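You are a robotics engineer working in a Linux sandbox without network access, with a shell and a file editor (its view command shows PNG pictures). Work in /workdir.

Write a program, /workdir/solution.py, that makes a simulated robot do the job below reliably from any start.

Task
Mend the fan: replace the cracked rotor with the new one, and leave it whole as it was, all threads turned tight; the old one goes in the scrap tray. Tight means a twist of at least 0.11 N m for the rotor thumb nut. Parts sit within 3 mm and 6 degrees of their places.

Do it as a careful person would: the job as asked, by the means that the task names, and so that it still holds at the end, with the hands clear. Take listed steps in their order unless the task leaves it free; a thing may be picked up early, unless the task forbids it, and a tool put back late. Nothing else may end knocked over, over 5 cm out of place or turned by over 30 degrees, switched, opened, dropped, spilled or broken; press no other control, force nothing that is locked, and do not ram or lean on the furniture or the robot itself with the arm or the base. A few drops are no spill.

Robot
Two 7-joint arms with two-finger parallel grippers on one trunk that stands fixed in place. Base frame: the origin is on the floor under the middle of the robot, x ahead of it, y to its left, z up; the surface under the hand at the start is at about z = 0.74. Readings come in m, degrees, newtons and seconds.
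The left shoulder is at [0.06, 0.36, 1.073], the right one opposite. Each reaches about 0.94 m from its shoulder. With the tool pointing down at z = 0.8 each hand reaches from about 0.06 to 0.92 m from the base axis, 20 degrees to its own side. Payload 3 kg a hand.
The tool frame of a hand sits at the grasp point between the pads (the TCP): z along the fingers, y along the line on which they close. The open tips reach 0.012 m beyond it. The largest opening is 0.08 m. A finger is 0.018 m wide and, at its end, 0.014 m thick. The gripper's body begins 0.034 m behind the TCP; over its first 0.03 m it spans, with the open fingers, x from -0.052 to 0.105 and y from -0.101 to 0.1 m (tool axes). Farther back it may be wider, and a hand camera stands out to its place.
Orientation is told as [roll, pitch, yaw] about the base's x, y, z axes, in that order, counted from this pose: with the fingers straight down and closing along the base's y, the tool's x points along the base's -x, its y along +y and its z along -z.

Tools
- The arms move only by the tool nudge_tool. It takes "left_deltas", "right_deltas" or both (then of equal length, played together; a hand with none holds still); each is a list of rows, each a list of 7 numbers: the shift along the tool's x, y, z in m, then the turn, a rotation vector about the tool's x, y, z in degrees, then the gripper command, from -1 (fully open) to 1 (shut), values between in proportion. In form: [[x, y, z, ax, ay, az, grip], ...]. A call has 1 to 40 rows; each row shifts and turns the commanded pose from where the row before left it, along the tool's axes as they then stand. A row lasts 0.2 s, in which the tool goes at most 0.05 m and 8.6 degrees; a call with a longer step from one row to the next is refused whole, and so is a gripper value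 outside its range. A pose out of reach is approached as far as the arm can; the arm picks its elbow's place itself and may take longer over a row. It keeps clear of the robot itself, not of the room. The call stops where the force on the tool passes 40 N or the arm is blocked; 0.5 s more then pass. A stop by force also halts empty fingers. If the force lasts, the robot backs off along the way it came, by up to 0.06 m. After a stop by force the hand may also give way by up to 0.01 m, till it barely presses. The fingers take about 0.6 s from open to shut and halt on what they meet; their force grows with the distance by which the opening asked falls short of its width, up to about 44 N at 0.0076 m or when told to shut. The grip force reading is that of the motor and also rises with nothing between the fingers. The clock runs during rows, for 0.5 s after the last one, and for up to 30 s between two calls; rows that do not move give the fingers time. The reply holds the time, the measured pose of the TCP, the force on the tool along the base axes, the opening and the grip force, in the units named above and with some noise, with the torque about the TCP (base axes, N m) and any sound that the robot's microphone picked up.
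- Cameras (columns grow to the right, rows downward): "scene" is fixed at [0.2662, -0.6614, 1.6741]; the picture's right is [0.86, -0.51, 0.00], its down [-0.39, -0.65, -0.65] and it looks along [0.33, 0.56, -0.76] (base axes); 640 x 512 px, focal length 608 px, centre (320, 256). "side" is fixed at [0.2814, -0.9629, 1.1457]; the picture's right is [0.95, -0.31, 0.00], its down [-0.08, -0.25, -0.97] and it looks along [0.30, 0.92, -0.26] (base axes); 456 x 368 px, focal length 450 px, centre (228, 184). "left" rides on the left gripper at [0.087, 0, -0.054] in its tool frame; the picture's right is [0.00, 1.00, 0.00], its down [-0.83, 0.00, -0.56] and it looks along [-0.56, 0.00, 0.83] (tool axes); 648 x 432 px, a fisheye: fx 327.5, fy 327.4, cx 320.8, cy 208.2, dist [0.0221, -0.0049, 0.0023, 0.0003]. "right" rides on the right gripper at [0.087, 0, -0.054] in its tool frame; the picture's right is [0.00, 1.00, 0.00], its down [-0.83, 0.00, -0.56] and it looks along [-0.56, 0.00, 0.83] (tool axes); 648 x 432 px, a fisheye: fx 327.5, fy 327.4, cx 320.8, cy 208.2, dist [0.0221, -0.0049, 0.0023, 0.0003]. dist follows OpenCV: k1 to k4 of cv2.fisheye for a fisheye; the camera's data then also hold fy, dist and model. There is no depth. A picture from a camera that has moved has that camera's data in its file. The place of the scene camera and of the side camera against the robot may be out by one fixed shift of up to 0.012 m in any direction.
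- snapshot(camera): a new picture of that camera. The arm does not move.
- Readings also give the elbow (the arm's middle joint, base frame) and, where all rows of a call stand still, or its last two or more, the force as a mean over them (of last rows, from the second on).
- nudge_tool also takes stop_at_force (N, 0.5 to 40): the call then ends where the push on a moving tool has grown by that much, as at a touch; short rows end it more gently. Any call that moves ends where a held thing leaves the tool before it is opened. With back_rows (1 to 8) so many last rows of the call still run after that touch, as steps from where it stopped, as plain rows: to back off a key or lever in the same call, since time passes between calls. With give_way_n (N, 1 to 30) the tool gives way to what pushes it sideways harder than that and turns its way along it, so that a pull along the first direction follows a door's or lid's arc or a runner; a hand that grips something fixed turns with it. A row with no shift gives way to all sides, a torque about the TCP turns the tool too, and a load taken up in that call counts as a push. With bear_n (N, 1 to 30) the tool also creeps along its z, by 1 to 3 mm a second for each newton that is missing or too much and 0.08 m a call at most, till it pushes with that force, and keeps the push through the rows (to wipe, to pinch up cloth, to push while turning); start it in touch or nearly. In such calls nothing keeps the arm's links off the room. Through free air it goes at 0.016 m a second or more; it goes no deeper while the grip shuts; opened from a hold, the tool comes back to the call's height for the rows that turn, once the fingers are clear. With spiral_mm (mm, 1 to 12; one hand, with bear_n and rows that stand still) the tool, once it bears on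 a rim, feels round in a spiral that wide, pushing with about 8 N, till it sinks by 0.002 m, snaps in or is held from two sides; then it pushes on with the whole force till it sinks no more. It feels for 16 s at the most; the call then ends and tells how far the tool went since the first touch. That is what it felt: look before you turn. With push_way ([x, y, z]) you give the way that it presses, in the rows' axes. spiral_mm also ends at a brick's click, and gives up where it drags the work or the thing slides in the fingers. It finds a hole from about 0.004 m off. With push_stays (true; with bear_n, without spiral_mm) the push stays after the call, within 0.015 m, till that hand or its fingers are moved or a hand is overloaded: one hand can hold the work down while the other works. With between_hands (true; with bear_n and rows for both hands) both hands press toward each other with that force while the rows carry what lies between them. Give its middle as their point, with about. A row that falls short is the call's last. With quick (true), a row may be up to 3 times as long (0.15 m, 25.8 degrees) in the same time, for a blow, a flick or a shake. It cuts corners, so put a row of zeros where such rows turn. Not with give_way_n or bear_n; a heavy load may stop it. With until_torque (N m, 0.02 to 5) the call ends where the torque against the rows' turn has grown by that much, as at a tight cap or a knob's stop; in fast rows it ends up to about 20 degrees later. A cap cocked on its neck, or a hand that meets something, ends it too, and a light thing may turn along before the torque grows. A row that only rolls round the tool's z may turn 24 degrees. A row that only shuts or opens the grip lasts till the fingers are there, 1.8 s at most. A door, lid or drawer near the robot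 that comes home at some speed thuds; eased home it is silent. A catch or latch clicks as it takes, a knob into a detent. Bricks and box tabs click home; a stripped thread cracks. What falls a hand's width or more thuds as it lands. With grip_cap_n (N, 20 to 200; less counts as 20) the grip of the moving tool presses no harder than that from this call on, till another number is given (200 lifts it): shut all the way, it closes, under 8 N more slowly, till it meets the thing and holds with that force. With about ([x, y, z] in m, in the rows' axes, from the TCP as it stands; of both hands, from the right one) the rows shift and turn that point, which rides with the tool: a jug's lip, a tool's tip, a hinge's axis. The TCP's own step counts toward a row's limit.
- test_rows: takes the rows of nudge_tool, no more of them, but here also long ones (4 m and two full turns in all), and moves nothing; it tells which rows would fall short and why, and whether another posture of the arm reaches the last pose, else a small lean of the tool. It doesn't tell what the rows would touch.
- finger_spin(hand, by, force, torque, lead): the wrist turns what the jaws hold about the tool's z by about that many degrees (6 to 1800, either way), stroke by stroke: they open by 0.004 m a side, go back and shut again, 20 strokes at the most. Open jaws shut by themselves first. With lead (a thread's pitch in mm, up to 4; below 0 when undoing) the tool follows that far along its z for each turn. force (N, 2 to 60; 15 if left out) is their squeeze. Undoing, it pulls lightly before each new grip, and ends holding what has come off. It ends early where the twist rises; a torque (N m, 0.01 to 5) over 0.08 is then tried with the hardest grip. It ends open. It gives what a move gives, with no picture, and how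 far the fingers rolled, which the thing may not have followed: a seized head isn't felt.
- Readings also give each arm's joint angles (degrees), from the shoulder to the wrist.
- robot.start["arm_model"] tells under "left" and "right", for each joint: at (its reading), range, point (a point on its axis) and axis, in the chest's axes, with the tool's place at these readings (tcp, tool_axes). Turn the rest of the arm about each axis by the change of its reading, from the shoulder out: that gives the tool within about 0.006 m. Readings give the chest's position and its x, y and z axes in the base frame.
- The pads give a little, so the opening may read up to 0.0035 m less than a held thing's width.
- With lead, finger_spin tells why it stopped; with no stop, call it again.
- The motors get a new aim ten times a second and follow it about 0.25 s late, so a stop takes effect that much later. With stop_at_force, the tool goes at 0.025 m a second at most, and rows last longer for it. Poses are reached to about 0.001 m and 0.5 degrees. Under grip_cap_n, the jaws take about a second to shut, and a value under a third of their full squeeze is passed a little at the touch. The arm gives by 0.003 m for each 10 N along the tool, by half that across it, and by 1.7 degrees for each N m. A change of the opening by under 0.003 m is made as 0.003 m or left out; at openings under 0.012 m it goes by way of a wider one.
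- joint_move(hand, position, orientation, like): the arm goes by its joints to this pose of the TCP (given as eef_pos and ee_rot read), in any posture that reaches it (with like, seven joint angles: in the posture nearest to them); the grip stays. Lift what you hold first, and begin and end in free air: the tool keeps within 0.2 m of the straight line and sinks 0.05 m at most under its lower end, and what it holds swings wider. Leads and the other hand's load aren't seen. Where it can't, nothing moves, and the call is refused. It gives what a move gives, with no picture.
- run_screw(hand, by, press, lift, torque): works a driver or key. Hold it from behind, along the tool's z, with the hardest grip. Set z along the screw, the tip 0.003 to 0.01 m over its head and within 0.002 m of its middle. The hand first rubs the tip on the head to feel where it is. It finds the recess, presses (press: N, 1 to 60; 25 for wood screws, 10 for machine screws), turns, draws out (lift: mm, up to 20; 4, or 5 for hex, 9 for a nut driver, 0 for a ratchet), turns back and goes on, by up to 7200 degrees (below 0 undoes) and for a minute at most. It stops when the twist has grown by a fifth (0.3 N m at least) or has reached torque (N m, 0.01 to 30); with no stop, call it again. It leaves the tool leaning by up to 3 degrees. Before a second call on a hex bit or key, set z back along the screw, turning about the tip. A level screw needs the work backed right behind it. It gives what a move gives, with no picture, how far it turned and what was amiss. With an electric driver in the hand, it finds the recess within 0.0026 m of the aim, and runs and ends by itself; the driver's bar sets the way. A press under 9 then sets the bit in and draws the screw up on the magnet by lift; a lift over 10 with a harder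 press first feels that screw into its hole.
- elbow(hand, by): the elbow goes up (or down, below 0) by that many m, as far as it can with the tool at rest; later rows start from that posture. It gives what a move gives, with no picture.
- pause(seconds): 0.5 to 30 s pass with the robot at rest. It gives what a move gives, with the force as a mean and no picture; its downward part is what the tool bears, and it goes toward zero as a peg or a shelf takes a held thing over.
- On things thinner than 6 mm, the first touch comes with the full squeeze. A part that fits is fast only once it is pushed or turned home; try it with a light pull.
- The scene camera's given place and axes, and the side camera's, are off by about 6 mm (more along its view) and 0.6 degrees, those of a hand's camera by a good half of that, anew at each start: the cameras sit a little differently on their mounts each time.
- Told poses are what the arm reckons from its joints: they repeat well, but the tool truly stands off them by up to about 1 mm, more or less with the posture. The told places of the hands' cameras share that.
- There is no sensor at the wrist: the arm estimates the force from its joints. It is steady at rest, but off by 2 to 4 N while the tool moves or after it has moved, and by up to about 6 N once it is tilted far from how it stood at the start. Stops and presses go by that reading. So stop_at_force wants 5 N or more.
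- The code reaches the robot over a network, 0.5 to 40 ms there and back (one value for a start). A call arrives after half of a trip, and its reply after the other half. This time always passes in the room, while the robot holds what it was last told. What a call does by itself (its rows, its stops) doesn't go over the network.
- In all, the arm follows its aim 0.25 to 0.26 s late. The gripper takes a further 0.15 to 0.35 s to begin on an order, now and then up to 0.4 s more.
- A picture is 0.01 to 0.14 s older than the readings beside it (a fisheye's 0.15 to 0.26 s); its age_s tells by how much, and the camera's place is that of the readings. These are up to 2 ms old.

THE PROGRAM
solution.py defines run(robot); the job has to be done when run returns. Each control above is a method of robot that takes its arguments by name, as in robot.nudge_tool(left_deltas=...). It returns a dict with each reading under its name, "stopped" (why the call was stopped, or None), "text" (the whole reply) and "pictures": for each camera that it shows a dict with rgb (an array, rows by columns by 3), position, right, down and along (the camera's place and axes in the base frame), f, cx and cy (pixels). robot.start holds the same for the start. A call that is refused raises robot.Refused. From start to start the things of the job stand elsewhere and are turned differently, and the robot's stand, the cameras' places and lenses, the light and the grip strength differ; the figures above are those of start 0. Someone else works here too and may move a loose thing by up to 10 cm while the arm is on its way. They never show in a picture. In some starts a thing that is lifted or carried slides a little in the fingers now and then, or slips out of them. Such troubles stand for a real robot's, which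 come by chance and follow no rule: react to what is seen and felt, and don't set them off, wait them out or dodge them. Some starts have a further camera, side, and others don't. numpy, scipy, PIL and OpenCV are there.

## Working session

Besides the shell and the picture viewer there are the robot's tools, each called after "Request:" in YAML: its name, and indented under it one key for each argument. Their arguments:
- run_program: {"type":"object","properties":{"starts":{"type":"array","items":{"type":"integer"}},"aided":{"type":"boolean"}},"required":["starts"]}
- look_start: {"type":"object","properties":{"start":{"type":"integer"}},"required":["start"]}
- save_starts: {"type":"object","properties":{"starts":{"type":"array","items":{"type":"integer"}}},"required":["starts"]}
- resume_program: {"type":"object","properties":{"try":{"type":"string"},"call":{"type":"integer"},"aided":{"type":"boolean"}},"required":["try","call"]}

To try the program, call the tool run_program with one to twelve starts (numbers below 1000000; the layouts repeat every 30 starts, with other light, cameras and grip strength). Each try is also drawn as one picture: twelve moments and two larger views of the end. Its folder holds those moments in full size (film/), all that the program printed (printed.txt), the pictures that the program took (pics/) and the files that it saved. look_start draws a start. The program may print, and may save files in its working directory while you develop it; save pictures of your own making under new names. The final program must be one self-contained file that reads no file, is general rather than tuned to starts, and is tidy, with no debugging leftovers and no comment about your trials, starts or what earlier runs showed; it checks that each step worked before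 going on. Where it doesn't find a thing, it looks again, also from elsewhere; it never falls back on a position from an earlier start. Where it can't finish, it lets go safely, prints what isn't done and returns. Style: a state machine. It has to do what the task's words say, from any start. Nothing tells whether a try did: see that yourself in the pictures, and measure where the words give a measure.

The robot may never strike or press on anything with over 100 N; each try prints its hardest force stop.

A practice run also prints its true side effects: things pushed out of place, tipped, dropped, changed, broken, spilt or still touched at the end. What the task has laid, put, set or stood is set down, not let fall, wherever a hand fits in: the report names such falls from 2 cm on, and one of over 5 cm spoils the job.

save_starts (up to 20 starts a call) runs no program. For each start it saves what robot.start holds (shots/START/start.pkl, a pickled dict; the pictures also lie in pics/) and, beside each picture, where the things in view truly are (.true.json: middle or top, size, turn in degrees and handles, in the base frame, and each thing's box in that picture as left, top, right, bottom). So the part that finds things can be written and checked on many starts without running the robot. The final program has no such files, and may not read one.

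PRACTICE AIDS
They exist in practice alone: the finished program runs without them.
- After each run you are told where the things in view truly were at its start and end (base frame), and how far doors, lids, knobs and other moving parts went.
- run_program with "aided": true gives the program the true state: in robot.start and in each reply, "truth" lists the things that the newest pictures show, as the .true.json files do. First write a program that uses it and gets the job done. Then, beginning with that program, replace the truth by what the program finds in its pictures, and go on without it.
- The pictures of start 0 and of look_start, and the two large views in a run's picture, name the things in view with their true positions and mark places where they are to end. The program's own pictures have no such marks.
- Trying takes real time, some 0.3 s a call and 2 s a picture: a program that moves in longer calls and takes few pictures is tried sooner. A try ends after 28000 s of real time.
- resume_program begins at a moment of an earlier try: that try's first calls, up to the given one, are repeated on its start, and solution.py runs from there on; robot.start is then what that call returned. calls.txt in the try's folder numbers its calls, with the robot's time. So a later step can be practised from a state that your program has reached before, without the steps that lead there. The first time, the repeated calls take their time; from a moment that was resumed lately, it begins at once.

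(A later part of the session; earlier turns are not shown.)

```bash
cd /workdir && cat src/p5_skills.py
```

```text
# ---------------------------------------------------------------- handling things

SAFE = TABLE + 0.07  # nothing loose stands this high; below it the hands feel their way
LOOKOUT = TALL + 0.05
NOSE_DOWN, NOSE_UP = 45, -25  # how far a hand can lean with its fingertips at the table
PITCH = 1.25  # of the nut's thread, in mm


class Fitter:
    """Both hands, what they know of the things, and the moves that the steps are made of."""

    def __init__(self, robot):
        readings = dict(robot.start)
        self.hands = [Hand(robot, name, readings) for name in ("right", "left")]
        self.fan, self.guard, self.nut, self.tray = make_fan(), make_guard(), make_nut(), make_tray()
        self.old, self.new = make_rotor("cracked rotor", "tan", True), make_rotor("new rotor", "blue", False)
        self.clips = [make_clip(hand) for hand in self.hands]
        self.parts = [*self.clips, self.guard, self.nut, self.old, self.new]
        self.bench = Bench([self.fan, self.tray, *self.parts])

    # getting about

    def other(self, hand):
        return self.hands[hand is self.hands[0]]

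    @property
    def centre(self):
        """The middle of the work: at the fan, or ahead of the robot while the fan isn't found."""
        return upright(self.fan.pose.p if self.fan.pose else (0.52, 0), TABLE)

    def serves(self, hand, pose):
        """Whether a hand reaches a pose without getting in the way of the other, be that parked or at work."""
        least = -0.22 if self.other(hand).opening else 0.2
        return hand.reaches(pose) and hand.side * (pose.p[1] - self.centre.p[1]) > least

    def clearance(self, hand, poses, *without, opening=None):
        """How near an arm and its load come to anything at these poses."""
        hull, without = hand.hull(opening), (hand.load, *without)
        return min(self.bench.clearance(np.vstack([pose.place(hull) for pose in poses]), without),
                   self.bench.clearance(np.vstack([hand.forearm(pose) for pose in poses]), without, girth=0.055))

    def cross(self, hand, goal):
        """Takes a hand to a pose, over whatever stands between."""
        start = hand.pose
        if not hand.misses(goal, 0.003, 1):
            return
        lowest = max(min(start.p[2], goal.p[2]), SAFE + hand.depth(start))
        for level in np.arange(lowest, max(lowest, LOOKOUT) + 0.02, 0.02):
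            ends = [pose.at_height(max(pose.p[2], level)) for pose in (start, goal)]
            if self.clearance(hand, hand.way(*ends)) > 0.02 or not hand.reaches(ends[1].raised(0.02)):
                break
        for pose in ends:
            if hand.misses(pose, 0.003, 1):
                hand.move(pose)
        hand.raise_elbow()
        if hand.misses(goal, 0.003, 1):
            hand.move(goal)

    def park(self, hand):
        """Takes a hand out of the way, unless it holds something."""
        x, y, _ = self.centre.p
        if hand.opening:
            self.cross(hand, upright((min(x, 0.5), y + 0.48 * hand.side), LOOKOUT))

    def travel(self, hand, goal):
        self.park(self.other(hand))
        self.cross(hand, goal)

    def hover(self, hand, pose):
        return pose.at_height(max(pose.p[2] + 0.045, SAFE + hand.depth(pose)))

    # looking

    def look(self, hand, pose=None):
        if pose:
            self.travel(hand, pose)
        view = hand.look()
        self.bench.learn(view)
        return view

    def tour(self, hands, stops=4):
        """Pictures from high over the table, one place after another."""
        for hand in hands:
            for x, y, yaw in ((-0.1, 0.22, 0), (-0.03, 0.48, -90), (0, 0.18, -160), (0.1, 0.3, -30))[:stops]:
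                pose = self.centre * upright((x, y * hand.side), LOOKOUT - TABLE, yaw * hand.side)
                if hand.reaches(pose):
                    yield self.look(hand, pose)

    def anywhere(self, view, part, level=TABLE):
        """Places all over the table at which a picture shows a part, each with its share of the outline."""
        guesses = [guess for guess in sightings(view, part, self.centre.at_height(level), 0.75) if self.may_be(part, guess)]
        fits = [fit_resting(part, guess, [view]) for guess in guesses]
        return [(pose, support) for pose, support in fits if support > (1.5 * part.least if part.period else 0.25)]

    def nearby(self, view, part, around):
        """Where a picture shows a part that stands at a pose or has been moved from there, if it does."""
        stayed, support = fit_resting(part, around, [view])
        moved = [fit_resting(part, guess, [view]) for guess in sightings(view, part, around, 0.12)[:2]]
        pose, support = best([(stayed, support + 0.05)] + moved)
        return pose if support > part.least + 0.05 else None

    def confirm(self, view, part, within):
        """Measures a part anew, if a picture shows it this near to where it is thought to be."""
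        pose, support = fit_resting(part, part.pose, [view], KNOB if part is self.guard else None)
        if support < part.least or gap(pose.p, part.pose.p) > within:
            return False
        part.pose = pose
        return True

    def fan_as_it_is(self):
        if not self.guard.seated:
            return self.fan
        clips = [piece for clip in self.clips if clip.seated for piece in placed(clip.shape, clip.seat)]
        return replace(self.fan, shape=self.guard.shape + clips)

    def place_fan(self, pose):
        for part in self.parts:
            if part.seated:
                part.pose = pose * (self.fan.pose.inverse() * part.pose if part.pose else part.seat)
        self.fan.pose = pose

    def fan_stays(self, view):
        """Measures the fan anew and tells whether it stands where it stood."""
        before = self.fan.pose
        pose = self.nearby(view, self.fan_as_it_is(), before)
        if pose:
            self.place_fan(pose)
        return pose is not None and gap(pose.p, before.p) < 0.01

    def find_fan(self):
        for view in self.tour(self.hands[::-1]):
            for pose, _ in self.anywhere(view, self.fan_as_it_is(), RIM):
                self.place_fan(pose)
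                self.bench.account_for(self.fan)
                return
        raise Trouble("the fan is not to be seen")

    def see_fan(self, hand):
        """Goes over the fan with an empty hand and measures it."""
        for attempt in range(4):
            view = self.look(hand, self.fan.pose.raised(0.105 if self.guard.seated else 0.075))
            if self.fan_stays(view):
                return view
            if attempt == 1:
                self.find_fan()
        raise Trouble("the fan can't be measured")

    def calibrate(self, hand):
        """Learns how a camera sits on its mount from the knob and the clips, seen from four sides."""
        self.see_fan(hand)
        views = [self.look(hand, self.fan.pose * upright((0, 0), 0.105, yaw * hand.side)) for yaw in (45, 0, -50, -120)]
        shape = [piece for piece in self.fan_as_it_is().shape if piece.colour != "pale"]
        pose, support = fit(shape, self.fan.pose, views, (0.01, 0.01, 0), (0, 0, 5), reach=16, learn=True)
        if support < 0.5:
            hand.camera.mount = Pose([0, 0, 0])
            raise Trouble(f"the {hand.name} camera's pictures of the fan disagree")
        hand.camera.doubt *= 0
        self.place_fan(pose)

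    def viewpoints(self, hand, part, around):
        """Poses from which a hand's camera has a free view of a place, the nearest in yaw first."""
        target = around.place(part.middle)
        for height in 0.12 + 0.6 * part.radius + np.array([0, 0.06, 0.12, 0.18]):
            for yaw in sorted(range(-180, 180, 30), key=abs):
                pose = upright(target, TABLE + height, around.yaw + yaw) * Pose([-0.05, 0, 0])
                sight = np.linspace(pose.place([-0.087, 0, 0.054]), target + [0, 0, 0.03], 20)
                if (self.serves(hand, pose) and self.clearance(hand, [pose]) > 0.02
                        and self.bench.clearance(sight, [part]) > -0.003):
                    yield pose

    def examine(self, part, around):
        """Looks closely at a place on the table and tells whether the part is there; a round one from two sides."""
        around = upright(around.place(part.middle), TABLE, around.yaw)
        for hand in (part.hand, self.other(part.hand)):
            poses = self.viewpoints(hand, part, around)
            first = next(poses, None)
            if first is None:
                continue
            views = [self.look(hand, first)]
            if part.period:
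                pose = self.nearby(views[0], part, around)
            else:
                guesses = [guess for guess in sightings(views[0], part, around, 0.12) if self.may_be(part, guess)]
                second = guesses and next((pose for pose in poses if 50 < abs(wrap(pose.yaw - first.yaw)) < 130), first)
                views += [self.look(hand, second)] if second else []
                pose, support = best(fit_fallen(part, guess, views) for guess in guesses[:2])
                pose = pose if support > 0.58 else None
            part.pose = pose or part.pose
            return pose is not None
        return False

    def may_be(self, part, guess):
        """Whether a sighting lies on the table and is not that of the part's twin."""
        twins = [twin for twin in self.clips if part in self.clips and twin is not part and not twin.seated]
        return self.bench.bears(guess.p) and all(gap(guess.p, twin.pose.place(twin.middle)) > 0.015 for twin in twins)

    def locate(self, part):
        """Finds a loose thing: where it was last seen, or else from all round the table."""
        if part.pose and any(self.examine(part, part.pose) for _ in range(2)):
            return
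        for view in self.tour((part.hand, self.other(part.hand))):
            if any(self.examine(part, guess) for guess, _ in self.anywhere(view, part)):
                return
        raise Trouble(f"the {part.name} is not to be seen")

    def find_on_fan(self, part):
        """Looks from two sides whether a part is on the fan, at its seat or not quite home."""
        part.seated = False
        self.travel(part.hand, self.fan.pose.raised(0.105))
        seat = self.fan.pose * part.seat
        views = [self.look(part.hand, self.fan.pose * upright((0, 0), 0.105, yaw)) for yaw in (-30, 30)]
        guesses = [seat] + sightings(views[0], part, seat, 0.06)[:1]
        swing = (3, 3, 5) if part.period else (0, 0, 0)
        pose, support = best(fit(part.shape, guess.raised(height), views, (0.004, 0.004, 0.005), swing)
                             for guess in guesses for height in np.arange(0, part.entry + 0.004, 0.006))
        if support > part.least + 0.1:
            part.pose, part.seated = pose, True
        return part.seated

    def regard(self, hand):
        """Looks how the load sits between the fingers."""
        view = self.look(hand)
        hand.held = hand.pose.inverse() * fit_held(hand.load, hand.pose * hand.held, view)[0]
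        return view

    # taking

    def straddle(self, hand, part, pose):
        """Brings the open jaws round a part; backs off and tells so if the part isn't there."""
        offset = part.pose.inverse() * pose
        hand.opening = part.width + PLAY
        hover = self.hover(hand, pose)
        if not self.confirm(self.look(hand, hover), part, 0.012):
            return False
        for _ in range(2):
            if hand.pose.p[2] > pose.p[2] + 0.003:
                hand.feel(part.pose * offset)
        if hand.pose.p[2] < pose.p[2] + 0.003 and self.confirm(self.look(hand), part, 0.004):
            hand.settle((part.pose * offset).at_height(hand.pose.p[2]))
            return True
        hand.move(hover, 0.015)
        return False

    def grasp(self, hand, part, pose):
        """Shuts a hand on a part and tells whether it has it."""
        if not self.straddle(hand, part, pose):
            return False
        hand.jaws(0)
        if abs(hand.width - part.width) < 0.004:
            self.confirm(self.look(hand), part, 0.008)
            return True
        hand.jaws(part.width + PLAY)
        hand.move(self.hover(hand, pose), 0.015)
        return False

    def turning_grasps(self, part, pose):
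        """Ways to take a fallen round part so as to turn it toward upright: the hand's pose, and its lean at the end."""
        axis, lying = pose.R[:, 2], pose.tilt < 135
        place = pose.place(part.middle) + lying * 0.003 * axis
        place[2] += max(0.0157 - (part.width / 2 if lying else part.middle[2]), 0.003)
        headings = [math.degrees(math.atan2(axis[1], axis[0]))] if lying else range(0, 360, 30)
        return [(leaning(place, yaw + back, lean), end) for yaw in headings
                for back, lean, end in ((0, NOSE_DOWN, NOSE_UP), (180, NOSE_UP, NOSE_DOWN))]

    def grasps(self, part):
        """Ways to take a part off the table, the best first; the later ones only get it out of a tight spot."""
        if part.pose.tilt < 45:
            yaws = sorted({wrap(yaw) for yaw in range(0, 360, part.turns)}, key=abs)
            ways = [(part.pose * upright((0, 0), part.grasp, yaw), 0) for yaw in yaws]
            return ways if part.period else ways + [(pose * leaning([0, 0, 0], 0, NOSE_UP), NOSE_UP) for pose, _ in ways]
        ways = self.turning_grasps(part, part.pose)
        place = [*part.pose.place(part.middle)[:2], ways[0][0].p[2]]
        return ways + [(leaning(place, ways[0][0].yaw + yaw, lean) * Pose([aside, 0, 0]), lean)
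                       for aside in (0, 0.005, -0.005) for lean in (0, NOSE_UP) for yaw in (0, 180, 90, 270)]

    def gets_at(self, hand, part, pose, margin):
        """Whether a hand can come down on a part, or go up from it, in this pose."""
        way = [pose.raised(height) for height in np.arange(0, 0.1, 0.02)]
        return (self.serves(hand, pose) and self.clearance(hand, way, part, opening=part.width + PLAY) > margin
                and (pose.tilt < 10 or hand.can_go(pose)))

    def choose_grasp(self, part):
        for margin, hand in itertools.product((0.015, 0.006, 0, -0.005), (part.hand, self.other(part.hand))):
            for pose, lean in self.grasps(part):
                if self.gets_at(hand, part, pose, margin):
                    return hand, pose, lean
        raise Trouble(f"there is no way to get at the {part.name}")

    def make_ready(self, part):
        """Sees to it that a loose part stands upright where its own hand gets at it; gives the pose to take it in."""
        for _ in range(8):
            self.locate(part)
            hand, pose, lean = self.choose_grasp(part)
            if hand is part.hand and part.pose.tilt < 45 and lean == 0:
                return pose
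            if self.grasp(hand, part, pose):
                hand.take(part)
                self.put_aside(hand, lean)
        raise Trouble(f"the {part.name} can't be stood up")

    def fetch(self, part):
        for _ in range(4):
            if self.grasp(part.hand, part, self.make_ready(part)):
                part.hand.take(part)
                return
        raise Trouble(f"the {part.name} can't be picked up")

    def steady(self, hand):
        """Holds the fan down by the knob of its guard, leaning away to leave room for the other arm."""
        self.see_fan(hand)
        pose = self.guard.pose * leaning([0, 0, self.guard.grasp + 0.0015], -90 * hand.side, -14)
        if not self.grasp(hand, self.guard, pose):
            raise Trouble("the knob can't be gripped")
        hand.play(hand.rest(8), bear_n=24, push_way=(-hand.TOOL @ hand.pose.R[2]).tolist(), push_stays=True)

    def beside_pin(self, clip):
        """Where a hand waits, turned as it works on its clip, while the other is at the knob."""
        return self.fan.pose * clip.seat * Pose([-0.11, 0, 0.06])

    def centre_on_nut(self, hand):
        """Sets the open jaws straight round the nut and gives the nut's height over its seat."""
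        hand.opening = self.nut.width + PLAY
        view = self.look(hand)
        self.fan_stays(view)
        seat = self.fan.pose * self.nut.seat
        guess = seat.at_height(hand.pose.p[2] - self.nut.grasp)
        pose, support = best(fit(self.nut.shape, guess.raised(up), [view], (0.0003, 0.0003, 0.004)) for up in (-0.004, 0, 0.004))
        if support < 0.25:
            raise Trouble("the thumb nut is not on the shaft")
        self.nut.pose = seat.at_height(pose.p[2])
        hand.settle(self.nut.pose.raised(self.nut.grasp))
        return pose.p[2] - seat.p[2]

    def spin_nut(self, hand, by, **options):
        """Turns the nut stroke by stroke and gives what the robot says of it."""
        hand.load, self.nut.seated = None, True
        return hand.call("finger_spin", hand=hand.name, by=by, lead=math.copysign(PITCH, by), **options)["text"]

    def unscrew(self, hand):
        for _ in range(7):
            if "come off" in self.spin_nut(hand, -720):
                hand.jaws(0)
                self.nut.pose = hand.pose * Pose([0, 0, -self.nut.grasp])
                return
            self.centre_on_nut(hand)
        raise Trouble("the thumb nut won't come off")

    def take_off(self, part):
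        """Takes a part off the fan. For a clip, the other hand stays on the knob."""
        hand = part.hand
        if part in self.clips:
            self.steady(self.other(hand))
            self.travel(hand, self.beside_pin(part))
        elif self.sits(part, part.pose):
            self.see_fan(hand)
        reach = self.straddle if part is self.nut else self.grasp
        if not reach(hand, part, part.pose * Pose([0, 0, part.grasp])):
            raise Trouble(f"the {part.name} can't be gripped on the fan")
        if part is self.nut:
            self.unscrew(hand)
        hand.take(part)
        self.lift_clear(hand)
        if part in self.clips:
            hand.move(self.beside_pin(part))

    def take(self, part):
        if part.seated:
            self.take_off(part)
        else:
            self.fetch(part)

    # putting

    def lower(self, hand, level):
        """Lowers a load till it meets something, and gives the height over a level at which it does."""
        for _ in range(2):
            hand.feel(hand.pose.at_height(level + hand.depth(hand.pose) - 0.005))
            if hand.pose.p[2] - hand.depth(hand.pose) < level + 0.003:
                break
            self.regard(hand)
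        return hand.pose.p[2] - hand.depth(hand.pose) - level

    def withdraw(self, hand):
        hand.let_go()
        hand.rise(0.05)

    def set_down(self, hand, level):
        """Stands the load on what lies under it, if that is at the level expected."""
        start = hand.pose
        if self.lower(hand, level) > 0.005:
            hand.move(start, 0.015)
            return False
        self.withdraw(hand)
        return True

    def free_places(self, hand, part):
        """Places to set a part down, the best first: bare, away from the fan and the edges, and in easy reach."""
        x, y = X - self.centre.p[0], Y - self.centre.p[1]
        inland = np.min([self.bench.inland, x + 0.23, 0.68 - np.abs(y)], 0)
        room = np.minimum(self.bench.room([part]), inland)
        for item, user in [(self.guard, self.guard.hand)] * self.guard.seated + [(part, hand)]:
            spare = room - item.radius
            merit = np.minimum(spare, 0.1) + 0.4 * np.minimum(inland - item.radius, 0.2)
            merit += np.minimum(0.7 * np.hypot(x, y), 0.19 + 0.2 * item.radius) - 0.1 * np.hypot(x, y)
            for arm in {user, item.hand}:
                strain = np.abs(np.hypot(X - arm.shoulder[0], Y - arm.shoulder[1]) - 0.5) - 0.13
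                merit -= np.maximum(strain, 0) + 0.5 * np.maximum(0.2 - arm.side * y, 0)
            cells = np.argsort(np.where(spare > 0.005, -merit, np.inf), axis=None)[:np.sum(spare > 0.005)]
            if len(cells):
                room = np.minimum(room, np.hypot(X - X.flat[cells[0]], Y - Y.flat[cells[0]]) - item.radius)
        return np.column_stack([X.flat[cells], Y.flat[cells]])[:2000:7]

    def choose_place(self, hand, lean, spurned):
        """A pose in which to set the load down: where its own hand gets at it, or where it can be stood up next."""
        part = hand.load
        yaws = sorted(range(-180, 180, 15), key=abs)
        for margin, place, yaw in itertools.product((0.02, 0.003), self.free_places(hand, part), yaws):
            pose = leaning([*place, TABLE], hand.pose.yaw + yaw, lean)
            pose = pose.raised(hand.depth(pose))
            if any(gap(place, other) < 0.08 for other in spurned) or not self.gets_at(hand, part, pose, margin):
                continue
            left = pose * hand.held
            if left.tilt < 45:
                if hand is part.hand or self.serves(part.hand, upright(place, SAFE)):
                    return pose
            elif any(self.gets_at(hand, part, grasp, margin + 0.015) for grasp, _ in self.turning_grasps(part, left)):
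                return pose
        raise Trouble(f"there is no room for the {part.name}")

    def put_aside(self, hand, lean=0):
        """Stands the load on a free part of the table."""
        spurned = []
        for _ in range(3):
            pose = self.choose_place(hand, lean, spurned)
            self.travel(hand, self.hover(hand, pose))
            self.regard(hand)
            if self.set_down(hand, TABLE):
                return
            spurned.append(pose.p)
        raise Trouble(f"the {hand.load.name} can't be set down")

    def over_seat(self, hand, height):
        return (self.fan.pose * hand.load.seat).raised(height) * hand.held.inverse()

    def aim(self, hand):
        """Measures the load and its seat in one picture, and tells whether the fan has stayed where it was."""
        view = self.regard(hand)
        if hand.load not in self.clips:
            return self.fan_stays(view)
        pose, support = fit([tab(hand.side, -0.0045, 0.004)], self.fan.pose, [view], (0.003, 0.003, 0))
        if support > 0.25:
            self.place_fan(pose)
        return support > 0.25

    def sits(self, part, pose, rest=0.0):
        """Whether a part at this pose is on its seat, or at this height straight over it."""
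        off = (self.fan.pose * part.seat).raised(rest).inverse() * pose
        twist = wrap(off.yaw, 180) if part is self.guard else 0
        return math.hypot(*off.p[:2]) < 0.003 and abs(off.p[2]) < 0.004 and off.tilt < 2.5 and abs(twist) < 2

    def offer(self, hand, rest=0.0):
        """Lowers the load over its shaft or pins till it rests at this height over its seat."""
        part = hand.load
        for attempt in range(7):
            self.travel(hand, self.over_seat(hand, part.entry + 0.025))
            if not self.aim(hand):
                continue
            hand.settle(self.over_seat(hand, part.entry + 0.006))
            level = (self.fan.pose * part.seat).p[2] + rest
            if self.lower(hand, level) > 0.004 and attempt % 2 and part is not self.guard:
                hand.play(hand.rest(8), bear_n=8, spiral_mm=4)
                self.lower(hand, level)
            self.regard(hand)
            if self.sits(part, hand.pose * hand.held, rest):
                return
            self.lift_clear(hand)
        raise Trouble(f"the {part.name} won't go on")

    def lift_clear(self, hand):
        """Draws the load straight up off its shaft or pins."""
        height = self.over_seat(hand, hand.load.entry + 0.015).p[2]
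        hand.move(hand.pose.at_height(max(height, hand.pose.p[2] + 0.01)), 0.004)

    def leave_on_fan(self, hand):
        part = hand.load
        self.withdraw(hand)
        part.seated = True
```

```bash
cd /workdir; cat dev/log.py; cat build.sh; cat dev/sum.py
```

```text
import json as _json, time as _time, traceback as _tb, builtins as _bi
class _Log:
    def __init__(s,r):
        s.r=r; s.start={k:v for k,v in r.start.items() if k!='truth'}; s.Refused=r.Refused; s.n=0; s.f=open('log.txt','w'); s.j=open('log.jsonl','w'); s.stack=[]; s.T={}; s.clips=[]; s.t=0; s.pics=0; s.dump('start',{},r.start)
    def dump(s,name,a,rep):
        d={k:v for k,v in rep.items() if k not in('pictures','text','arm_model')}; d.update(n=s.n,call=name,args=a,tag='snap '+'/'.join(s.stack))
        s.j.write(_json.dumps(d,default=lambda o:np.asarray(o).tolist())+'\n'); s.j.flush(); s.t=rep.get('time_s',s.t)
        for t in rep.get('truth') or []: s.T[t['name']]=t
        s.clips=[t for t in rep.get('truth') or [] if t['name']=='guard clip'] or s.clips
    def say(s,*a): _bi.print(*a,file=s.f); s.f.flush()
    def __getattr__(s,name):
        def call(**k):
            s.n+=1
            hs=[h for h in('left','right') if h+'_deltas' in k or k.get('hand')==h]
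            a={x:(v if not x.endswith('deltas') else (len(v),np.round(np.sum(v,0)[:6],4).tolist(),round(v[-1][6],2))) for x,v in k.items()}
            s.pics+=name=='snapshot'
            s.say('>',s.n,name[:5],*[f'{x[:5]}={v}' for x,v in a.items()],f'pic{s.pics}' if name=='snapshot' else '')
            rep=getattr(s.r,name)(**k)
            s.dump(name,a,rep)
            if name!='snapshot':
                for h in hs:
                    if h+'_eef_pos' in rep: s.say('>   t',rep['time_s'],h[0],rep[h+'_eef_pos'],rep[h+'_ee_rot'],'F',rep[h+'_wrist_force'],'Mz',rep[h+'_moment'][2],'w',rep[h+'_gripper_width'],'j7',rep[h+'_joint angles'][6])
                for l in rep['text'].split('\n'):
                    if not l.startswith(('left_','right_','chest','time_s','left joints','right joints','stops so','truth')): s.say('!',s.n,l[:230])
            return {k:v for k,v in rep.items() if k!='truth'}
        return call
def _true(part):
    name={'fan':'table fan','guard':'fan guard','thumb nut':'rotor thumb nut','scrap tray':'tfan scrap'}.get(part.name,part.name)
    t=min(_LOG.clips,key=lambda t:gap(t['centre'],part.pose.p),default=None) if 'clip' in name else _LOG.T.get(name)
    if t is None: return None
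    c=np.array(t.get('centre',t.get('top')),float)
    if name.endswith(' rotor'): a=math.radians(t['yaw']); c[:2]-=0.0065*np.array([math.cos(a),math.sin(a)])
    return c,(RIM if name=='table fan' else t.get('foot_top_z',[TABLE])[0]),t.get('yaw',0)+90,t.get('tilt',0)
def _s(o):
    if isinstance(o,Pose): return f'({o.p[0]:.4f} {o.p[1]:.4f} {o.p[2]:.4f} y{o.yaw:.1f} t{o.tilt:.1f})'
    if isinstance(o,(Part,Hand)): return o.name
    if isinstance(o,View): return 'view'
    if isinstance(o,(tuple,list)): return '['+' '.join(map(_s,o))+']'
    if isinstance(o,(float,np.floating)): return f'{o:.4f}'
    return str(o)[-60:].replace('\n','|')
def _err(part,pose=None):
    pose=pose or part.pose
    if pose is None: return ''
    t=_true(part) if part.pose else None
    if t is None: return _s(pose)
    c,z,yaw,tilt=t; m=pose.place(part.middle)
    return f'{_s(pose)} err {(m[0]-c[0])*1e3:.1f} {(m[1]-c[1])*1e3:.1f} {(pose.p[2]-z)*1e3:.1f}'+(f' y{wrap(pose.yaw-yaw,part.period):.1f}' if part.period else '')+(f' truetilt {tilt}' if tilt else '')
_SUP=[]
def _wrapf(name):
    f=globals()[name]
    def g(*a,**k):
        r=f(*a,**k); _SUP.append(r[1]); return r
    globals()[name]=g
_wrapf('fit')
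def _wrap(cls,name):
    f=getattr(cls,name)
    def g(self,*a,**k):
        leaf=name in _LEAF; ind=' '*len(_LOG.stack); n0=len(_SUP)
        if not leaf: _LOG.say(f'#{ind}{name}',*map(_s,a),f'[call {_LOG.n} t {_LOG.t}]')
        _LOG.stack.append(name)
        try: r=f(self,*a,**k)
        except Trouble as e: _LOG.say(f'#{ind}{name} TROUBLE {e}',f'sup {max(_SUP[n0:]):.2f}' if leaf and _SUP[n0:] else ''); raise
        finally: _LOG.stack.pop()
        x=''; parts=[p for p in a if isinstance(p,Part)]
        if name in('confirm','examine','find_on_fan','check_seat'): x=_err(parts[0])
        if name=='sits': x=_s((self.fan.pose*a[0].seat).inverse()*a[1])
        if name=='nearby' and r: x=_err(parts[0],r)
        if name in('calibrate','aim'): x=_err(self.fan)
        if name=='calibrate': x+=f' mount {np.round(a[0].camera.mount.p*1e3,1)}'
        if name=='centre_on_nut': x=_err(self.nut)
        if name=='regard': h=a[0]; h.load.pose=h.load.pose; P=h.pose*h.held; keep=h.load.pose; h.load.pose=P; x=f'held {np.round(h.held.p*1e3,1)} y{h.held.yaw:.1f} t{h.held.tilt:.1f} '+_err(h.load); h.load.pose=keep
        if leaf or x or r is not None: _LOG.say(f'#{ind}{name}',*([p.name for p in parts] if leaf else []),'->','' if name in('nearby','regard') and r else _s(r),x,f'sup {max(_SUP[n0:]):.2f}' if _SUP[n0:] else '',f'pic{_LOG.pics}')
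        return r
    setattr(cls,name,g)
_LEAF={'confirm','nearby','regard','check_seat','anywhere','choose_grasp','choose_place','lower','centre_on_nut','spin_nut','aim','sits'}
for _c in(Fitter,Job):
    for _n,_f in list(vars(_c).items()):
        if callable(_f) and not _n.startswith('_') and _n not in('run','other','serves','clearance','cross','park','travel','hover','look','tour','fan_as_it_is','place_fan','fan_stays','viewpoints','may_be','grasps','free_places','over_seat','beside_pin','take','ways_to_free_hands','turning_grasps','gets_at','lift_clear','let_go_of_fan','unload','back_off'): _wrap(_c,_n)
_run=run
def run(robot):
    global _LOG
    _LOG=_Log(robot); t=_time.process_time()
    try: _run(_LOG)
    except Exception: _LOG.say(_tb.format_exc()); _bi.print('EXC',_tb.format_exc()[-600:])
    _bi.print(f'calls {_LOG.n} pics {_LOG.pics} t {_LOG.t} cpu {_time.process_time()-t:.0f}')
#!/bin/bash
# usage: build.sh [dev [extra.py]]
cd /workdir; python - "$@" <<'PY'
import glob,sys
s='\n\n'.join(open(f).read() for f in sorted(glob.glob('src/p*.py')))
if len(sys.argv)>1: s+=open('dev/log.py').read()
for f in sys.argv[2:]: s+=open(f).read()
open('solution.py','w').write(s); compile(s,'solution.py','exec'); print(len(s.split('\n')),'lines')
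PY
"""usage: sum.py runs...  -> short summary of dev logs"""
import sys,re
for run in sys.argv[1:]:
    L=open(run+'/log.txt').read().split('\n'); out=[]; last=''
    for l in L:
        if 'TROUBLE' in l:
            m=l.split('TROUBLE')[1].split(' sup')[0].strip()
            if m!=last: out.append(l.lstrip('# ')[:130])
            last=m
        elif l.startswith('>'): last=''
        elif l.startswith('!') and re.search(r'leant|thud|crack|left the tool|blocked|its limit|passed',l): out.append(l[:130])
        elif re.search(r'(confirm|examine|grasp|aim|set_down|straddle).*-> False|nearby.*-> None',l): out.append(l.lstrip('# ')[:110])
        elif l.startswith(('Traceback','  File','Key','Type','Value','Attr','Index')): out.append(l[:150])
    print('==',run,open(run+'/printed.txt').read().strip().split('\n')[-2:]); print('\n'.join('   '+o for o in out[:25]))
```

Request:
run_program:
  starts: [4,9,2,13,23,3,5,6,11,14,15,16]
  aided: true

```text
start 4: the program ran to its end; ended at 971 s after 564 calls; force stops 0; side effects: none; picture: runs/024_start4/film.png
truly, at the start (base frame, m): new rotor middle [0.484, 0.344, 0.757], turned 115.0 degrees; fan guard middle [0.46, 0.05, 0.912], turned -90.0 degrees; rotor thumb nut middle [0.46, 0.05, 0.904], turned -90.0 degrees; guard clip middle [0.46, 0.168, 0.897], turned -90.0 degrees; guard clip middle [0.46, -0.068, 0.897], turned -90.0 degrees; cracked rotor middle [0.46, 0.044, 0.877], turned -90.0 degrees; tfan scrap top [0.52, -0.287, 0.744], turned -89.0 degrees; table fan middle [0.46, 0.05, 0.823], turned -90.0 degrees; leaflet middle [0.769, -0.251, 0.873], turned -99.0 degrees
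truly, at the end (base frame, m): new rotor middle [0.455, 0.053, 0.877], turned 150.0 degrees; fan guard middle [0.68, 0.47, 0.769], turned -90.0 degrees; rotor thumb nut middle [0.401, 0.016, 0.865], turned 137.0 degrees; guard clip middle [0.69, 0.271, 0.75], turned -90.0 degrees; guard clip middle [0.411, -0.5, 0.75], turned -90.0 degrees; cracked rotor middle [0.519, -0.293, 0.761], turned -89.0 degrees; tfan scrap top [0.52, -0.287, 0.744], turned -89.0 degrees; scrap tray middle [0.52, -0.287, 0.751], turned -89.0 degrees; leaflet middle [0.769, -0.251, 0.873], turned -99.0 degrees
Trouble trying to screw the thumb nut on: the left hand has lost its hold.
Trouble trying to screw the thumb nut on: the thumb nut is not on the shaft.
Trouble trying to put things in order: the thumb nut is not to be seen.
Trouble trying to put things in order: the thumb nut is not to be seen.
Trouble trying to put things in order: the thumb nut is not to be seen.
Not done: screw the thumb nut on; tighten the thumb nut; put the guard on; push the clips on; check the work.
calls 564 pics 135 t 971.1 cpu 23

start 9: the program ran to its end; ended at 1048 s after 565 calls; force stops 0; side effects: none; picture: runs/024_start9/film.png
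truly, at the start (base frame, m): new rotor middle [0.468, 0.464, 0.757], turned -137.0 degrees; fan guard middle [0.46, 0.1, 0.912], turned -90.0 degrees; rotor thumb nut middle [0.46, 0.1, 0.904], turned -90.0 degrees; guard clip middle [0.46, 0.218, 0.897], turned -90.0 degrees; guard clip middle [0.46, -0.018, 0.897], turned -90.0 degrees; cracked rotor middle [0.46, 0.094, 0.877], turned -90.0 degrees; tfan scrap top [0.39, -0.176, 0.744], turned -86.0 degrees; leaflet middle [0.74, -0.21, 0.873], turned -95.0 degrees; table fan middle [0.46, 0.1, 0.823], turned -90.0 degrees; scrap tray middle [0.39, -0.176, 0.751], turned -86.0 degrees
truly, at the end (base frame, m): new rotor middle [0.463, 0.094, 0.877], turned -91.0 degrees; fan guard middle [0.464, 0.101, 0.912], turned -91.0 degrees; rotor thumb nut middle [0.463, 0.101, 0.904], turned -148.0 degrees; guard clip middle [0.465, 0.219, 0.897], turned -122.0 degrees; guard clip middle [0.461, -0.017, 0.897], turned -65.0 degrees; cracked rotor middle [0.39, -0.183, 0.761], turned -88.0 degrees; tfan scrap top [0.39, -0.176, 0.744], turned -86.0 degrees; scrap tray middle [0.39, -0.176, 0.751], turned -86.0 degrees; leaflet middle [0.74, -0.21, 0.873], turned -95.0 degrees
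The fan is mended.
calls 565 pics 121 t 1047.6 cpu 24

start 2: the program ran to its end; ended at 984 s after 516 calls; force stops 0; side effects: none; picture: runs/024_start2/film.png
truly, at the start (base frame, m): new rotor middle [0.69, 0.205, 0.757], turned -117.0 degrees; fan guard middle [0.51, -0.05, 0.912], turned -90.0 degrees; rotor thumb nut middle [0.51, -0.05, 0.904], turned -90.0 degrees; guard clip middle [0.51, 0.068, 0.897], turned -90.0 degrees; guard clip middle [0.51, -0.168, 0.897], turned -90.0 degrees; cracked rotor middle [0.51, -0.057, 0.877], turned -90.0 degrees; tfan scrap top [0.451, -0.356, 0.744], turned -109.0 degrees; table fan middle [0.51, -0.05, 0.823], turned -90.0 degrees; scrap tray middle [0.451, -0.356, 0.751], turned -109.0 degrees
truly, at the end (base frame, m): new rotor middle [0.509, -0.058, 0.877], turned -97.0 degrees; fan guard middle [0.508, -0.051, 0.912], turned -91.0 degrees; rotor thumb nut middle [0.509, -0.051, 0.904], turned 15.0 degrees; guard clip middle [0.511, 0.067, 0.897], turned -91.0 degrees; guard clip middle [0.507, -0.169, 0.897], turned -91.0 degrees; cracked rotor middle [0.45, -0.363, 0.761], turned -90.0 degrees; tfan scrap top [0.451, -0.356, 0.744], turned -109.0 degrees; scrap tray middle [0.451, -0.356, 0.751], turned -109.0 degrees; leaflet middle [0.818, -0.452, 0.873], turned -88.0 degrees
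Trouble trying to pull the clips off: the knob can't be gripped.
The fan is mended.
calls 516 pics 117 t 984.4 cpu 25

start 13: the program ran to its end; ended at 1002 s after 528 calls; force stops 0; side effects: none; picture: runs/024_start13/film.png
truly, at the start (base frame, m): new rotor middle [0.521, 0.344, 0.757], turned -177.0 degrees; fan guard middle [0.56, 0.0, 0.912], turned -90.0 degrees; rotor thumb nut middle [0.56, 0.0, 0.904], turned -90.0 degrees; guard clip middle [0.56, 0.118, 0.897], turned -90.0 degrees; guard clip middle [0.56, -0.118, 0.897], turned -90.0 degrees; cracked rotor middle [0.56, -0.006, 0.877], turned -90.0 degrees; tfan scrap top [0.525, -0.294, 0.744], turned -60.0 degrees; scrap tray middle [0.525, -0.294, 0.751], turned -60.0 degrees; table fan middle [0.56, 0.0, 0.823], turned -90.0 degrees
truly, at the end (base frame, m): new rotor middle [0.556, 0.005, 0.877], turned 146.0 degrees; fan guard middle [0.561, 0.002, 0.912], turned -93.0 degrees; rotor thumb nut middle [0.562, 0.002, 0.904], turned 171.0 degrees; guard clip middle [0.569, 0.12, 0.897], turned -94.0 degrees; guard clip middle [0.555, -0.116, 0.897], turned -61.0 degrees; cracked rotor middle [0.524, -0.302, 0.761], turned -90.0 degrees; tfan scrap top [0.525, -0.294, 0.744], turned -60.0 degrees; scrap tray middle [0.525, -0.294, 0.751], turned -60.0 degrees; leaflet middle [0.877, -0.398, 0.873], turned -93.0 degrees
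The fan is mended.
calls 528 pics 116 t 1002.3 cpu 24

start 23: the program ran to its end; ended at 970 s after 541 calls; force stops 0; side effects: none; picture: runs/024_start23/film.png
truly, at the start (base frame, m): new rotor middle [0.55, 0.297, 0.757], turned 77.0 degrees; fan guard middle [0.46, 0.0, 0.912], turned -90.0 degrees; rotor thumb nut middle [0.46, 0.0, 0.904], turned -90.0 degrees; guard clip middle [0.46, 0.118, 0.897], turned -90.0 degrees; guard clip middle [0.46, -0.118, 0.897], turned -90.0 degrees; cracked rotor middle [0.46, -0.006, 0.877], turned -90.0 degrees; tfan scrap top [0.517, -0.275, 0.744], turned -89.0 degrees; leaflet middle [0.786, -0.215, 0.873], turned -87.0 degrees; table fan middle [0.46, 0.0, 0.823], turned -90.0 degrees; scrap tray middle [0.517, -0.275, 0.751], turned -89.0 degrees
truly, at the end (base frame, m): new rotor middle [0.467, 0.003, 0.877], turned 29.0 degrees; fan guard middle [0.462, -0.001, 0.912], turned -92.0 degrees; rotor thumb nut middle [0.461, 0.0, 0.904], turned -109.0 degrees; guard clip middle [0.465, 0.118, 0.897], turned -93.0 degrees; guard clip middle [0.457, -0.118, 0.897], turned -92.0 degrees; cracked rotor middle [0.514, -0.284, 0.761], turned -90.0 degrees; tfan scrap top [0.517, -0.275, 0.744], turned -89.0 degrees; scrap tray middle [0.517, -0.275, 0.751], turned -89.0 degrees
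Trouble trying to lift the guard off: the left hand has lost its hold.
The fan is mended.
calls 541 pics 118 t 969.5 cpu 25

start 3: the program ran to its end; ended at 1009 s after 530 calls; force stops 0; side effects: none; picture: runs/024_start3/film.png
truly, at the start (base frame, m): new rotor middle [0.532, 0.313, 0.757], turned 136.0 degrees; fan guard middle [0.51, 0.05, 0.912], turned -90.0 degrees; rotor thumb nut middle [0.51, 0.05, 0.904], turned -90.0 degrees; guard clip middle [0.51, 0.168, 0.897], turned -90.0 degrees; guard clip middle [0.51, -0.068, 0.897], turned -90.0 degrees; cracked rotor middle [0.51, 0.043, 0.877], turned -90.0 degrees; tfan scrap top [0.414, -0.215, 0.744], turned -98.0 degrees; table fan middle [0.51, 0.05, 0.823], turned -90.0 degrees; scrap tray middle [0.414, -0.215, 0.751], turned -98.0 degrees
truly, at the end (base frame, m): new rotor middle [0.507, 0.054, 0.877], turned 147.0 degrees; fan guard middle [0.513, 0.051, 0.912], turned -93.0 degrees; rotor thumb nut middle [0.512, 0.051, 0.904], turned 85.0 degrees; guard clip middle [0.519, 0.168, 0.897], turned -94.0 degrees; guard clip middle [0.505, -0.067, 0.897], turned -93.0 degrees; cracked rotor middle [0.415, -0.221, 0.761], turned -95.0 degrees; tfan scrap top [0.414, -0.215, 0.744], turned -98.0 degrees; scrap tray middle [0.414, -0.215, 0.751], turned -98.0 degrees; leaflet middle [0.858, -0.296, 0.873], turned -89.0 degrees
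The fan is mended.
calls 530 pics 112 t 1008.7 cpu 24

start 5: the program ran to its end; ended at 968 s after 542 calls; force stops 0; side effects: none; picture: runs/024_start5/film.png
truly, at the start (base frame, m): new rotor middle [0.562, 0.337, 0.757], turned -80.0 degrees; fan guard middle [0.56, 0.1, 0.912], turned -90.0 degrees; rotor thumb nut middle [0.56, 0.1, 0.904], turned -90.0 degrees; guard clip middle [0.56, 0.218, 0.897], turned -90.0 degrees; guard clip middle [0.56, -0.018, 0.897], turned -90.0 degrees; cracked rotor middle [0.56, 0.094, 0.877], turned -90.0 degrees; tfan scrap top [0.571, -0.228, 0.744], turned -127.0 degrees; table fan middle [0.56, 0.1, 0.823], turned -90.0 degrees; scrap tray middle [0.571, -0.228, 0.751], turned -127.0 degrees
truly, at the end (base frame, m): new rotor middle [0.562, 0.093, 0.877], turned -92.0 degrees; fan guard middle [0.561, 0.1, 0.912], turned -92.0 degrees; rotor thumb nut middle [0.562, 0.1, 0.904], turned -91.0 degrees; guard clip middle [0.566, 0.218, 0.897], turned -92.0 degrees; guard clip middle [0.558, -0.018, 0.897], turned -110.0 degrees; cracked rotor middle [0.571, -0.237, 0.761], turned -91.0 degrees; tfan scrap top [0.571, -0.228, 0.744], turned -127.0 degrees; scrap tray middle [0.571, -0.228, 0.751], turned -127.0 degrees; leaflet middle [0.852, -0.294, 0.873], turned -84.0 degrees
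Trouble trying to pull the clips off: the right hand has lost its hold.
The fan is mended.
calls 542 pics 117 t 968.0 cpu 25

start 6: the program ran to its end; ended at 983 s after 509 calls; force stops 0; side effects: none; picture: runs/024_start6/film.png
truly, at the start (base frame, m): new rotor middle [0.659, 0.387, 0.757], turned -171.0 degrees; fan guard middle [0.51, 0.1, 0.912], turned -90.0 degrees; rotor thumb nut middle [0.51, 0.1, 0.904], turned -90.0 degrees; guard clip middle [0.51, 0.218, 0.897], turned -90.0 degrees; guard clip middle [0.51, -0.018, 0.897], turned -90.0 degrees; cracked rotor middle [0.51, 0.094, 0.877], turned -90.0 degrees; tfan scrap top [0.461, -0.164, 0.744], turned -81.0 degrees; leaflet middle [0.814, -0.173, 0.873], turned -94.0 degrees; table fan middle [0.51, 0.1, 0.823], turned -90.0 degrees; scrap tray middle [0.461, -0.164, 0.751], turned -81.0 degrees
truly, at the end (base frame, m): new rotor middle [0.505, 0.103, 0.877], turned 146.0 degrees; fan guard middle [0.511, 0.099, 0.912], turned -94.0 degrees; rotor thumb nut middle [0.511, 0.1, 0.904], turned 84.0 degrees; guard clip middle [0.519, 0.217, 0.897], turned -94.0 degrees; guard clip middle [0.502, -0.018, 0.897], turned -93.0 degrees; cracked rotor middle [0.462, -0.17, 0.761], turned -90.0 degrees; tfan scrap top [0.461, -0.164, 0.744], turned -81.0 degrees; scrap tray middle [0.461, -0.164, 0.751], turned -81.0 degrees; leaflet middle [0.814, -0.173, 0.873], turned -94.0 degrees
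The fan is mended.
calls 509 pics 108 t 982.7 cpu 24

start 11: the program ran to its end; ended at 997 s after 531 calls; force stops 0; side effects: none; picture: runs/024_start11/film.png
truly, at the start (base frame, m): new rotor middle [0.653, 0.33, 0.757], turned -73.0 degrees; fan guard middle [0.56, 0.0, 0.912], turned -90.0 degrees; rotor thumb nut middle [0.56, 0.0, 0.904], turned -90.0 degrees; guard clip middle [0.56, 0.118, 0.897], turned -90.0 degrees; guard clip middle [0.56, -0.118, 0.897], turned -90.0 degrees; cracked rotor middle [0.56, -0.006, 0.877], turned -90.0 degrees; tfan scrap top [0.57, -0.32, 0.744], turned -111.0 degrees; scrap tray middle [0.57, -0.32, 0.751], turned -111.0 degrees; table fan middle [0.56, 0.0, 0.823], turned -90.0 degrees; leaflet middle [0.84, -0.272, 0.873], turned -93.0 degrees
truly, at the end (base frame, m): new rotor middle [0.561, -0.007, 0.877], turned -94.0 degrees; fan guard middle [0.562, 0.001, 0.912], turned -94.0 degrees; rotor thumb nut middle [0.561, 0.0, 0.904], turned 176.0 degrees; guard clip middle [0.569, 0.118, 0.897], turned -94.0 degrees; guard clip middle [0.554, -0.117, 0.897], turned -94.0 degrees; cracked rotor middle [0.571, -0.329, 0.761], turned -90.0 degrees; tfan scrap top [0.57, -0.32, 0.744], turned -111.0 degrees; scrap tray middle [0.57, -0.32, 0.751], turned -111.0 degrees
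The fan is mended.
calls 531 pics 116 t 997.4 cpu 25

start 14: the program ran to its end; ended at 981 s after 517 calls; force stops 0; side effects: none; picture: runs/024_start14/film.png
truly, at the start (base frame, m): new rotor middle [0.639, 0.285, 0.757], turned -94.0 degrees; fan guard middle [0.56, 0.0, 0.912], turned -90.0 degrees; rotor thumb nut middle [0.56, 0.0, 0.904], turned -90.0 degrees; guard clip middle [0.56, 0.118, 0.897], turned -90.0 degrees; guard clip middle [0.56, -0.118, 0.897], turned -90.0 degrees; cracked rotor middle [0.56, -0.007, 0.877], turned -90.0 degrees; tfan scrap top [0.531, -0.291, 0.744], turned -73.0 degrees; scrap tray middle [0.531, -0.291, 0.751], turned -73.0 degrees; leaflet middle [0.843, -0.315, 0.873], turned -84.0 degrees
truly, at the end (base frame, m): new rotor middle [0.561, -0.006, 0.877], turned -91.0 degrees; fan guard middle [0.56, -0.001, 0.912], turned -91.0 degrees; rotor thumb nut middle [0.561, 0.0, 0.904], turned 109.0 degrees; guard clip middle [0.564, 0.118, 0.897], turned -91.0 degrees; guard clip middle [0.558, -0.118, 0.897], turned -117.0 degrees; cracked rotor middle [0.534, -0.299, 0.761], turned -82.0 degrees; tfan scrap top [0.531, -0.291, 0.744], turned -73.0 degrees; scrap tray middle [0.531, -0.291, 0.751], turned -73.0 degrees; leaflet middle [0.843, -0.315, 0.873], turned -84.0 degrees
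The fan is mended.
calls 517 pics 113 t 981.1 cpu 24

start 15: the program ran to its end; ended at 988 s after 553 calls; force stops 0; side effects: none; picture: runs/024_start15/film.png
truly, at the start (base frame, m): new rotor middle [0.585, 0.27, 0.757], turned 105.0 degrees; fan guard middle [0.51, -0.1, 0.912], turned -90.0 degrees; rotor thumb nut middle [0.51, -0.1, 0.904], turned -90.0 degrees; guard clip middle [0.51, 0.018, 0.897], turned -90.0 degrees; guard clip middle [0.51, -0.218, 0.897], turned -90.0 degrees; cracked rotor middle [0.51, -0.106, 0.877], turned -90.0 degrees; tfan scrap top [0.554, -0.357, 0.744], turned -83.0 degrees; scrap tray middle [0.554, -0.357, 0.751], turned -83.0 degrees; table fan middle [0.51, -0.1, 0.823], turned -90.0 degrees; leaflet middle [0.801, -0.337, 0.873], turned -95.0 degrees
truly, at the end (base frame, m): new rotor middle [0.507, -0.096, 0.877], turned 148.0 degrees; fan guard middle [0.513, -0.099, 0.912], turned -92.0 degrees; rotor thumb nut middle [0.512, -0.1, 0.904], turned -92.0 degrees; guard clip middle [0.517, 0.018, 0.897], turned -93.0 degrees; guard clip middle [0.508, -0.217, 0.897], turned -92.0 degrees; cracked rotor middle [0.553, -0.364, 0.761], turned -90.0 degrees; tfan scrap top [0.554, -0.357, 0.744], turned -83.0 degrees; scrap tray middle [0.554, -0.357, 0.751], turned -83.0 degrees; leaflet middle [0.801, -0.337, 0.873], turned -95.0 degrees
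The fan is mended.
calls 553 pics 122 t 987.6 cpu 32

start 16: the program ran to its end; ended at 1299 s after 816 calls; force stops 0; side effects: none; picture: runs/024_start16/film.png
truly, at the start (base frame, m): new rotor middle [0.485, 0.269, 0.757], turned -11.0 degrees; fan guard middle [0.56, 0.0, 0.912], turned -90.0 degrees; rotor thumb nut middle [0.56, 0.0, 0.904], turned -90.0 degrees; guard clip middle [0.56, 0.118, 0.897], turned -90.0 degrees; guard clip middle [0.56, -0.118, 0.897], turned -90.0 degrees; cracked rotor middle [0.56, -0.006, 0.877], turned -90.0 degrees; tfan scrap top [0.467, -0.265, 0.744], turned -86.0 degrees; table fan middle [0.56, 0.0, 0.823], turned -90.0 degrees; scrap tray middle [0.467, -0.265, 0.751], turned -86.0 degrees
truly, at the end (base frame, m): new rotor middle [0.485, 0.269, 0.757], turned -11.0 degrees; fan guard middle [0.689, 0.35, 0.769], turned -90.0 degrees; rotor thumb nut middle [0.677, 0.51, 0.754], turned 156.0 degrees; guard clip middle [0.678, -0.291, 0.75], turned 180.0 degrees; cracked rotor middle [0.561, -0.007, 0.877], turned -90.0 degrees; tfan scrap top [0.467, -0.265, 0.744], turned -86.0 degrees; scrap tray middle [0.467, -0.265, 0.751], turned -86.0 degrees
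Trouble trying to pull the clips off: the knob can't be gripped.
Trouble trying to pull the clips off: the left hand has lost its hold.
Trouble trying to undo the thumb nut: the left hand has lost its hold.
Trouble trying to put things in order: the thumb nut can't be stood up.
Trouble trying to put things in order: the thumb nut can't be stood up.
Trouble trying to put things in order: the thumb nut can't be stood up.
Trouble trying to put things in order: the thumb nut can't be stood up.
Not done: undo the thumb nut; lay the cracked rotor in the scrap tray; put the new rotor on; screw the thumb nut on; tighten the thumb nut; put the guard on; push the clips on; check the work.
calls 816 pics 176 t 1298.7 cpu 25
```

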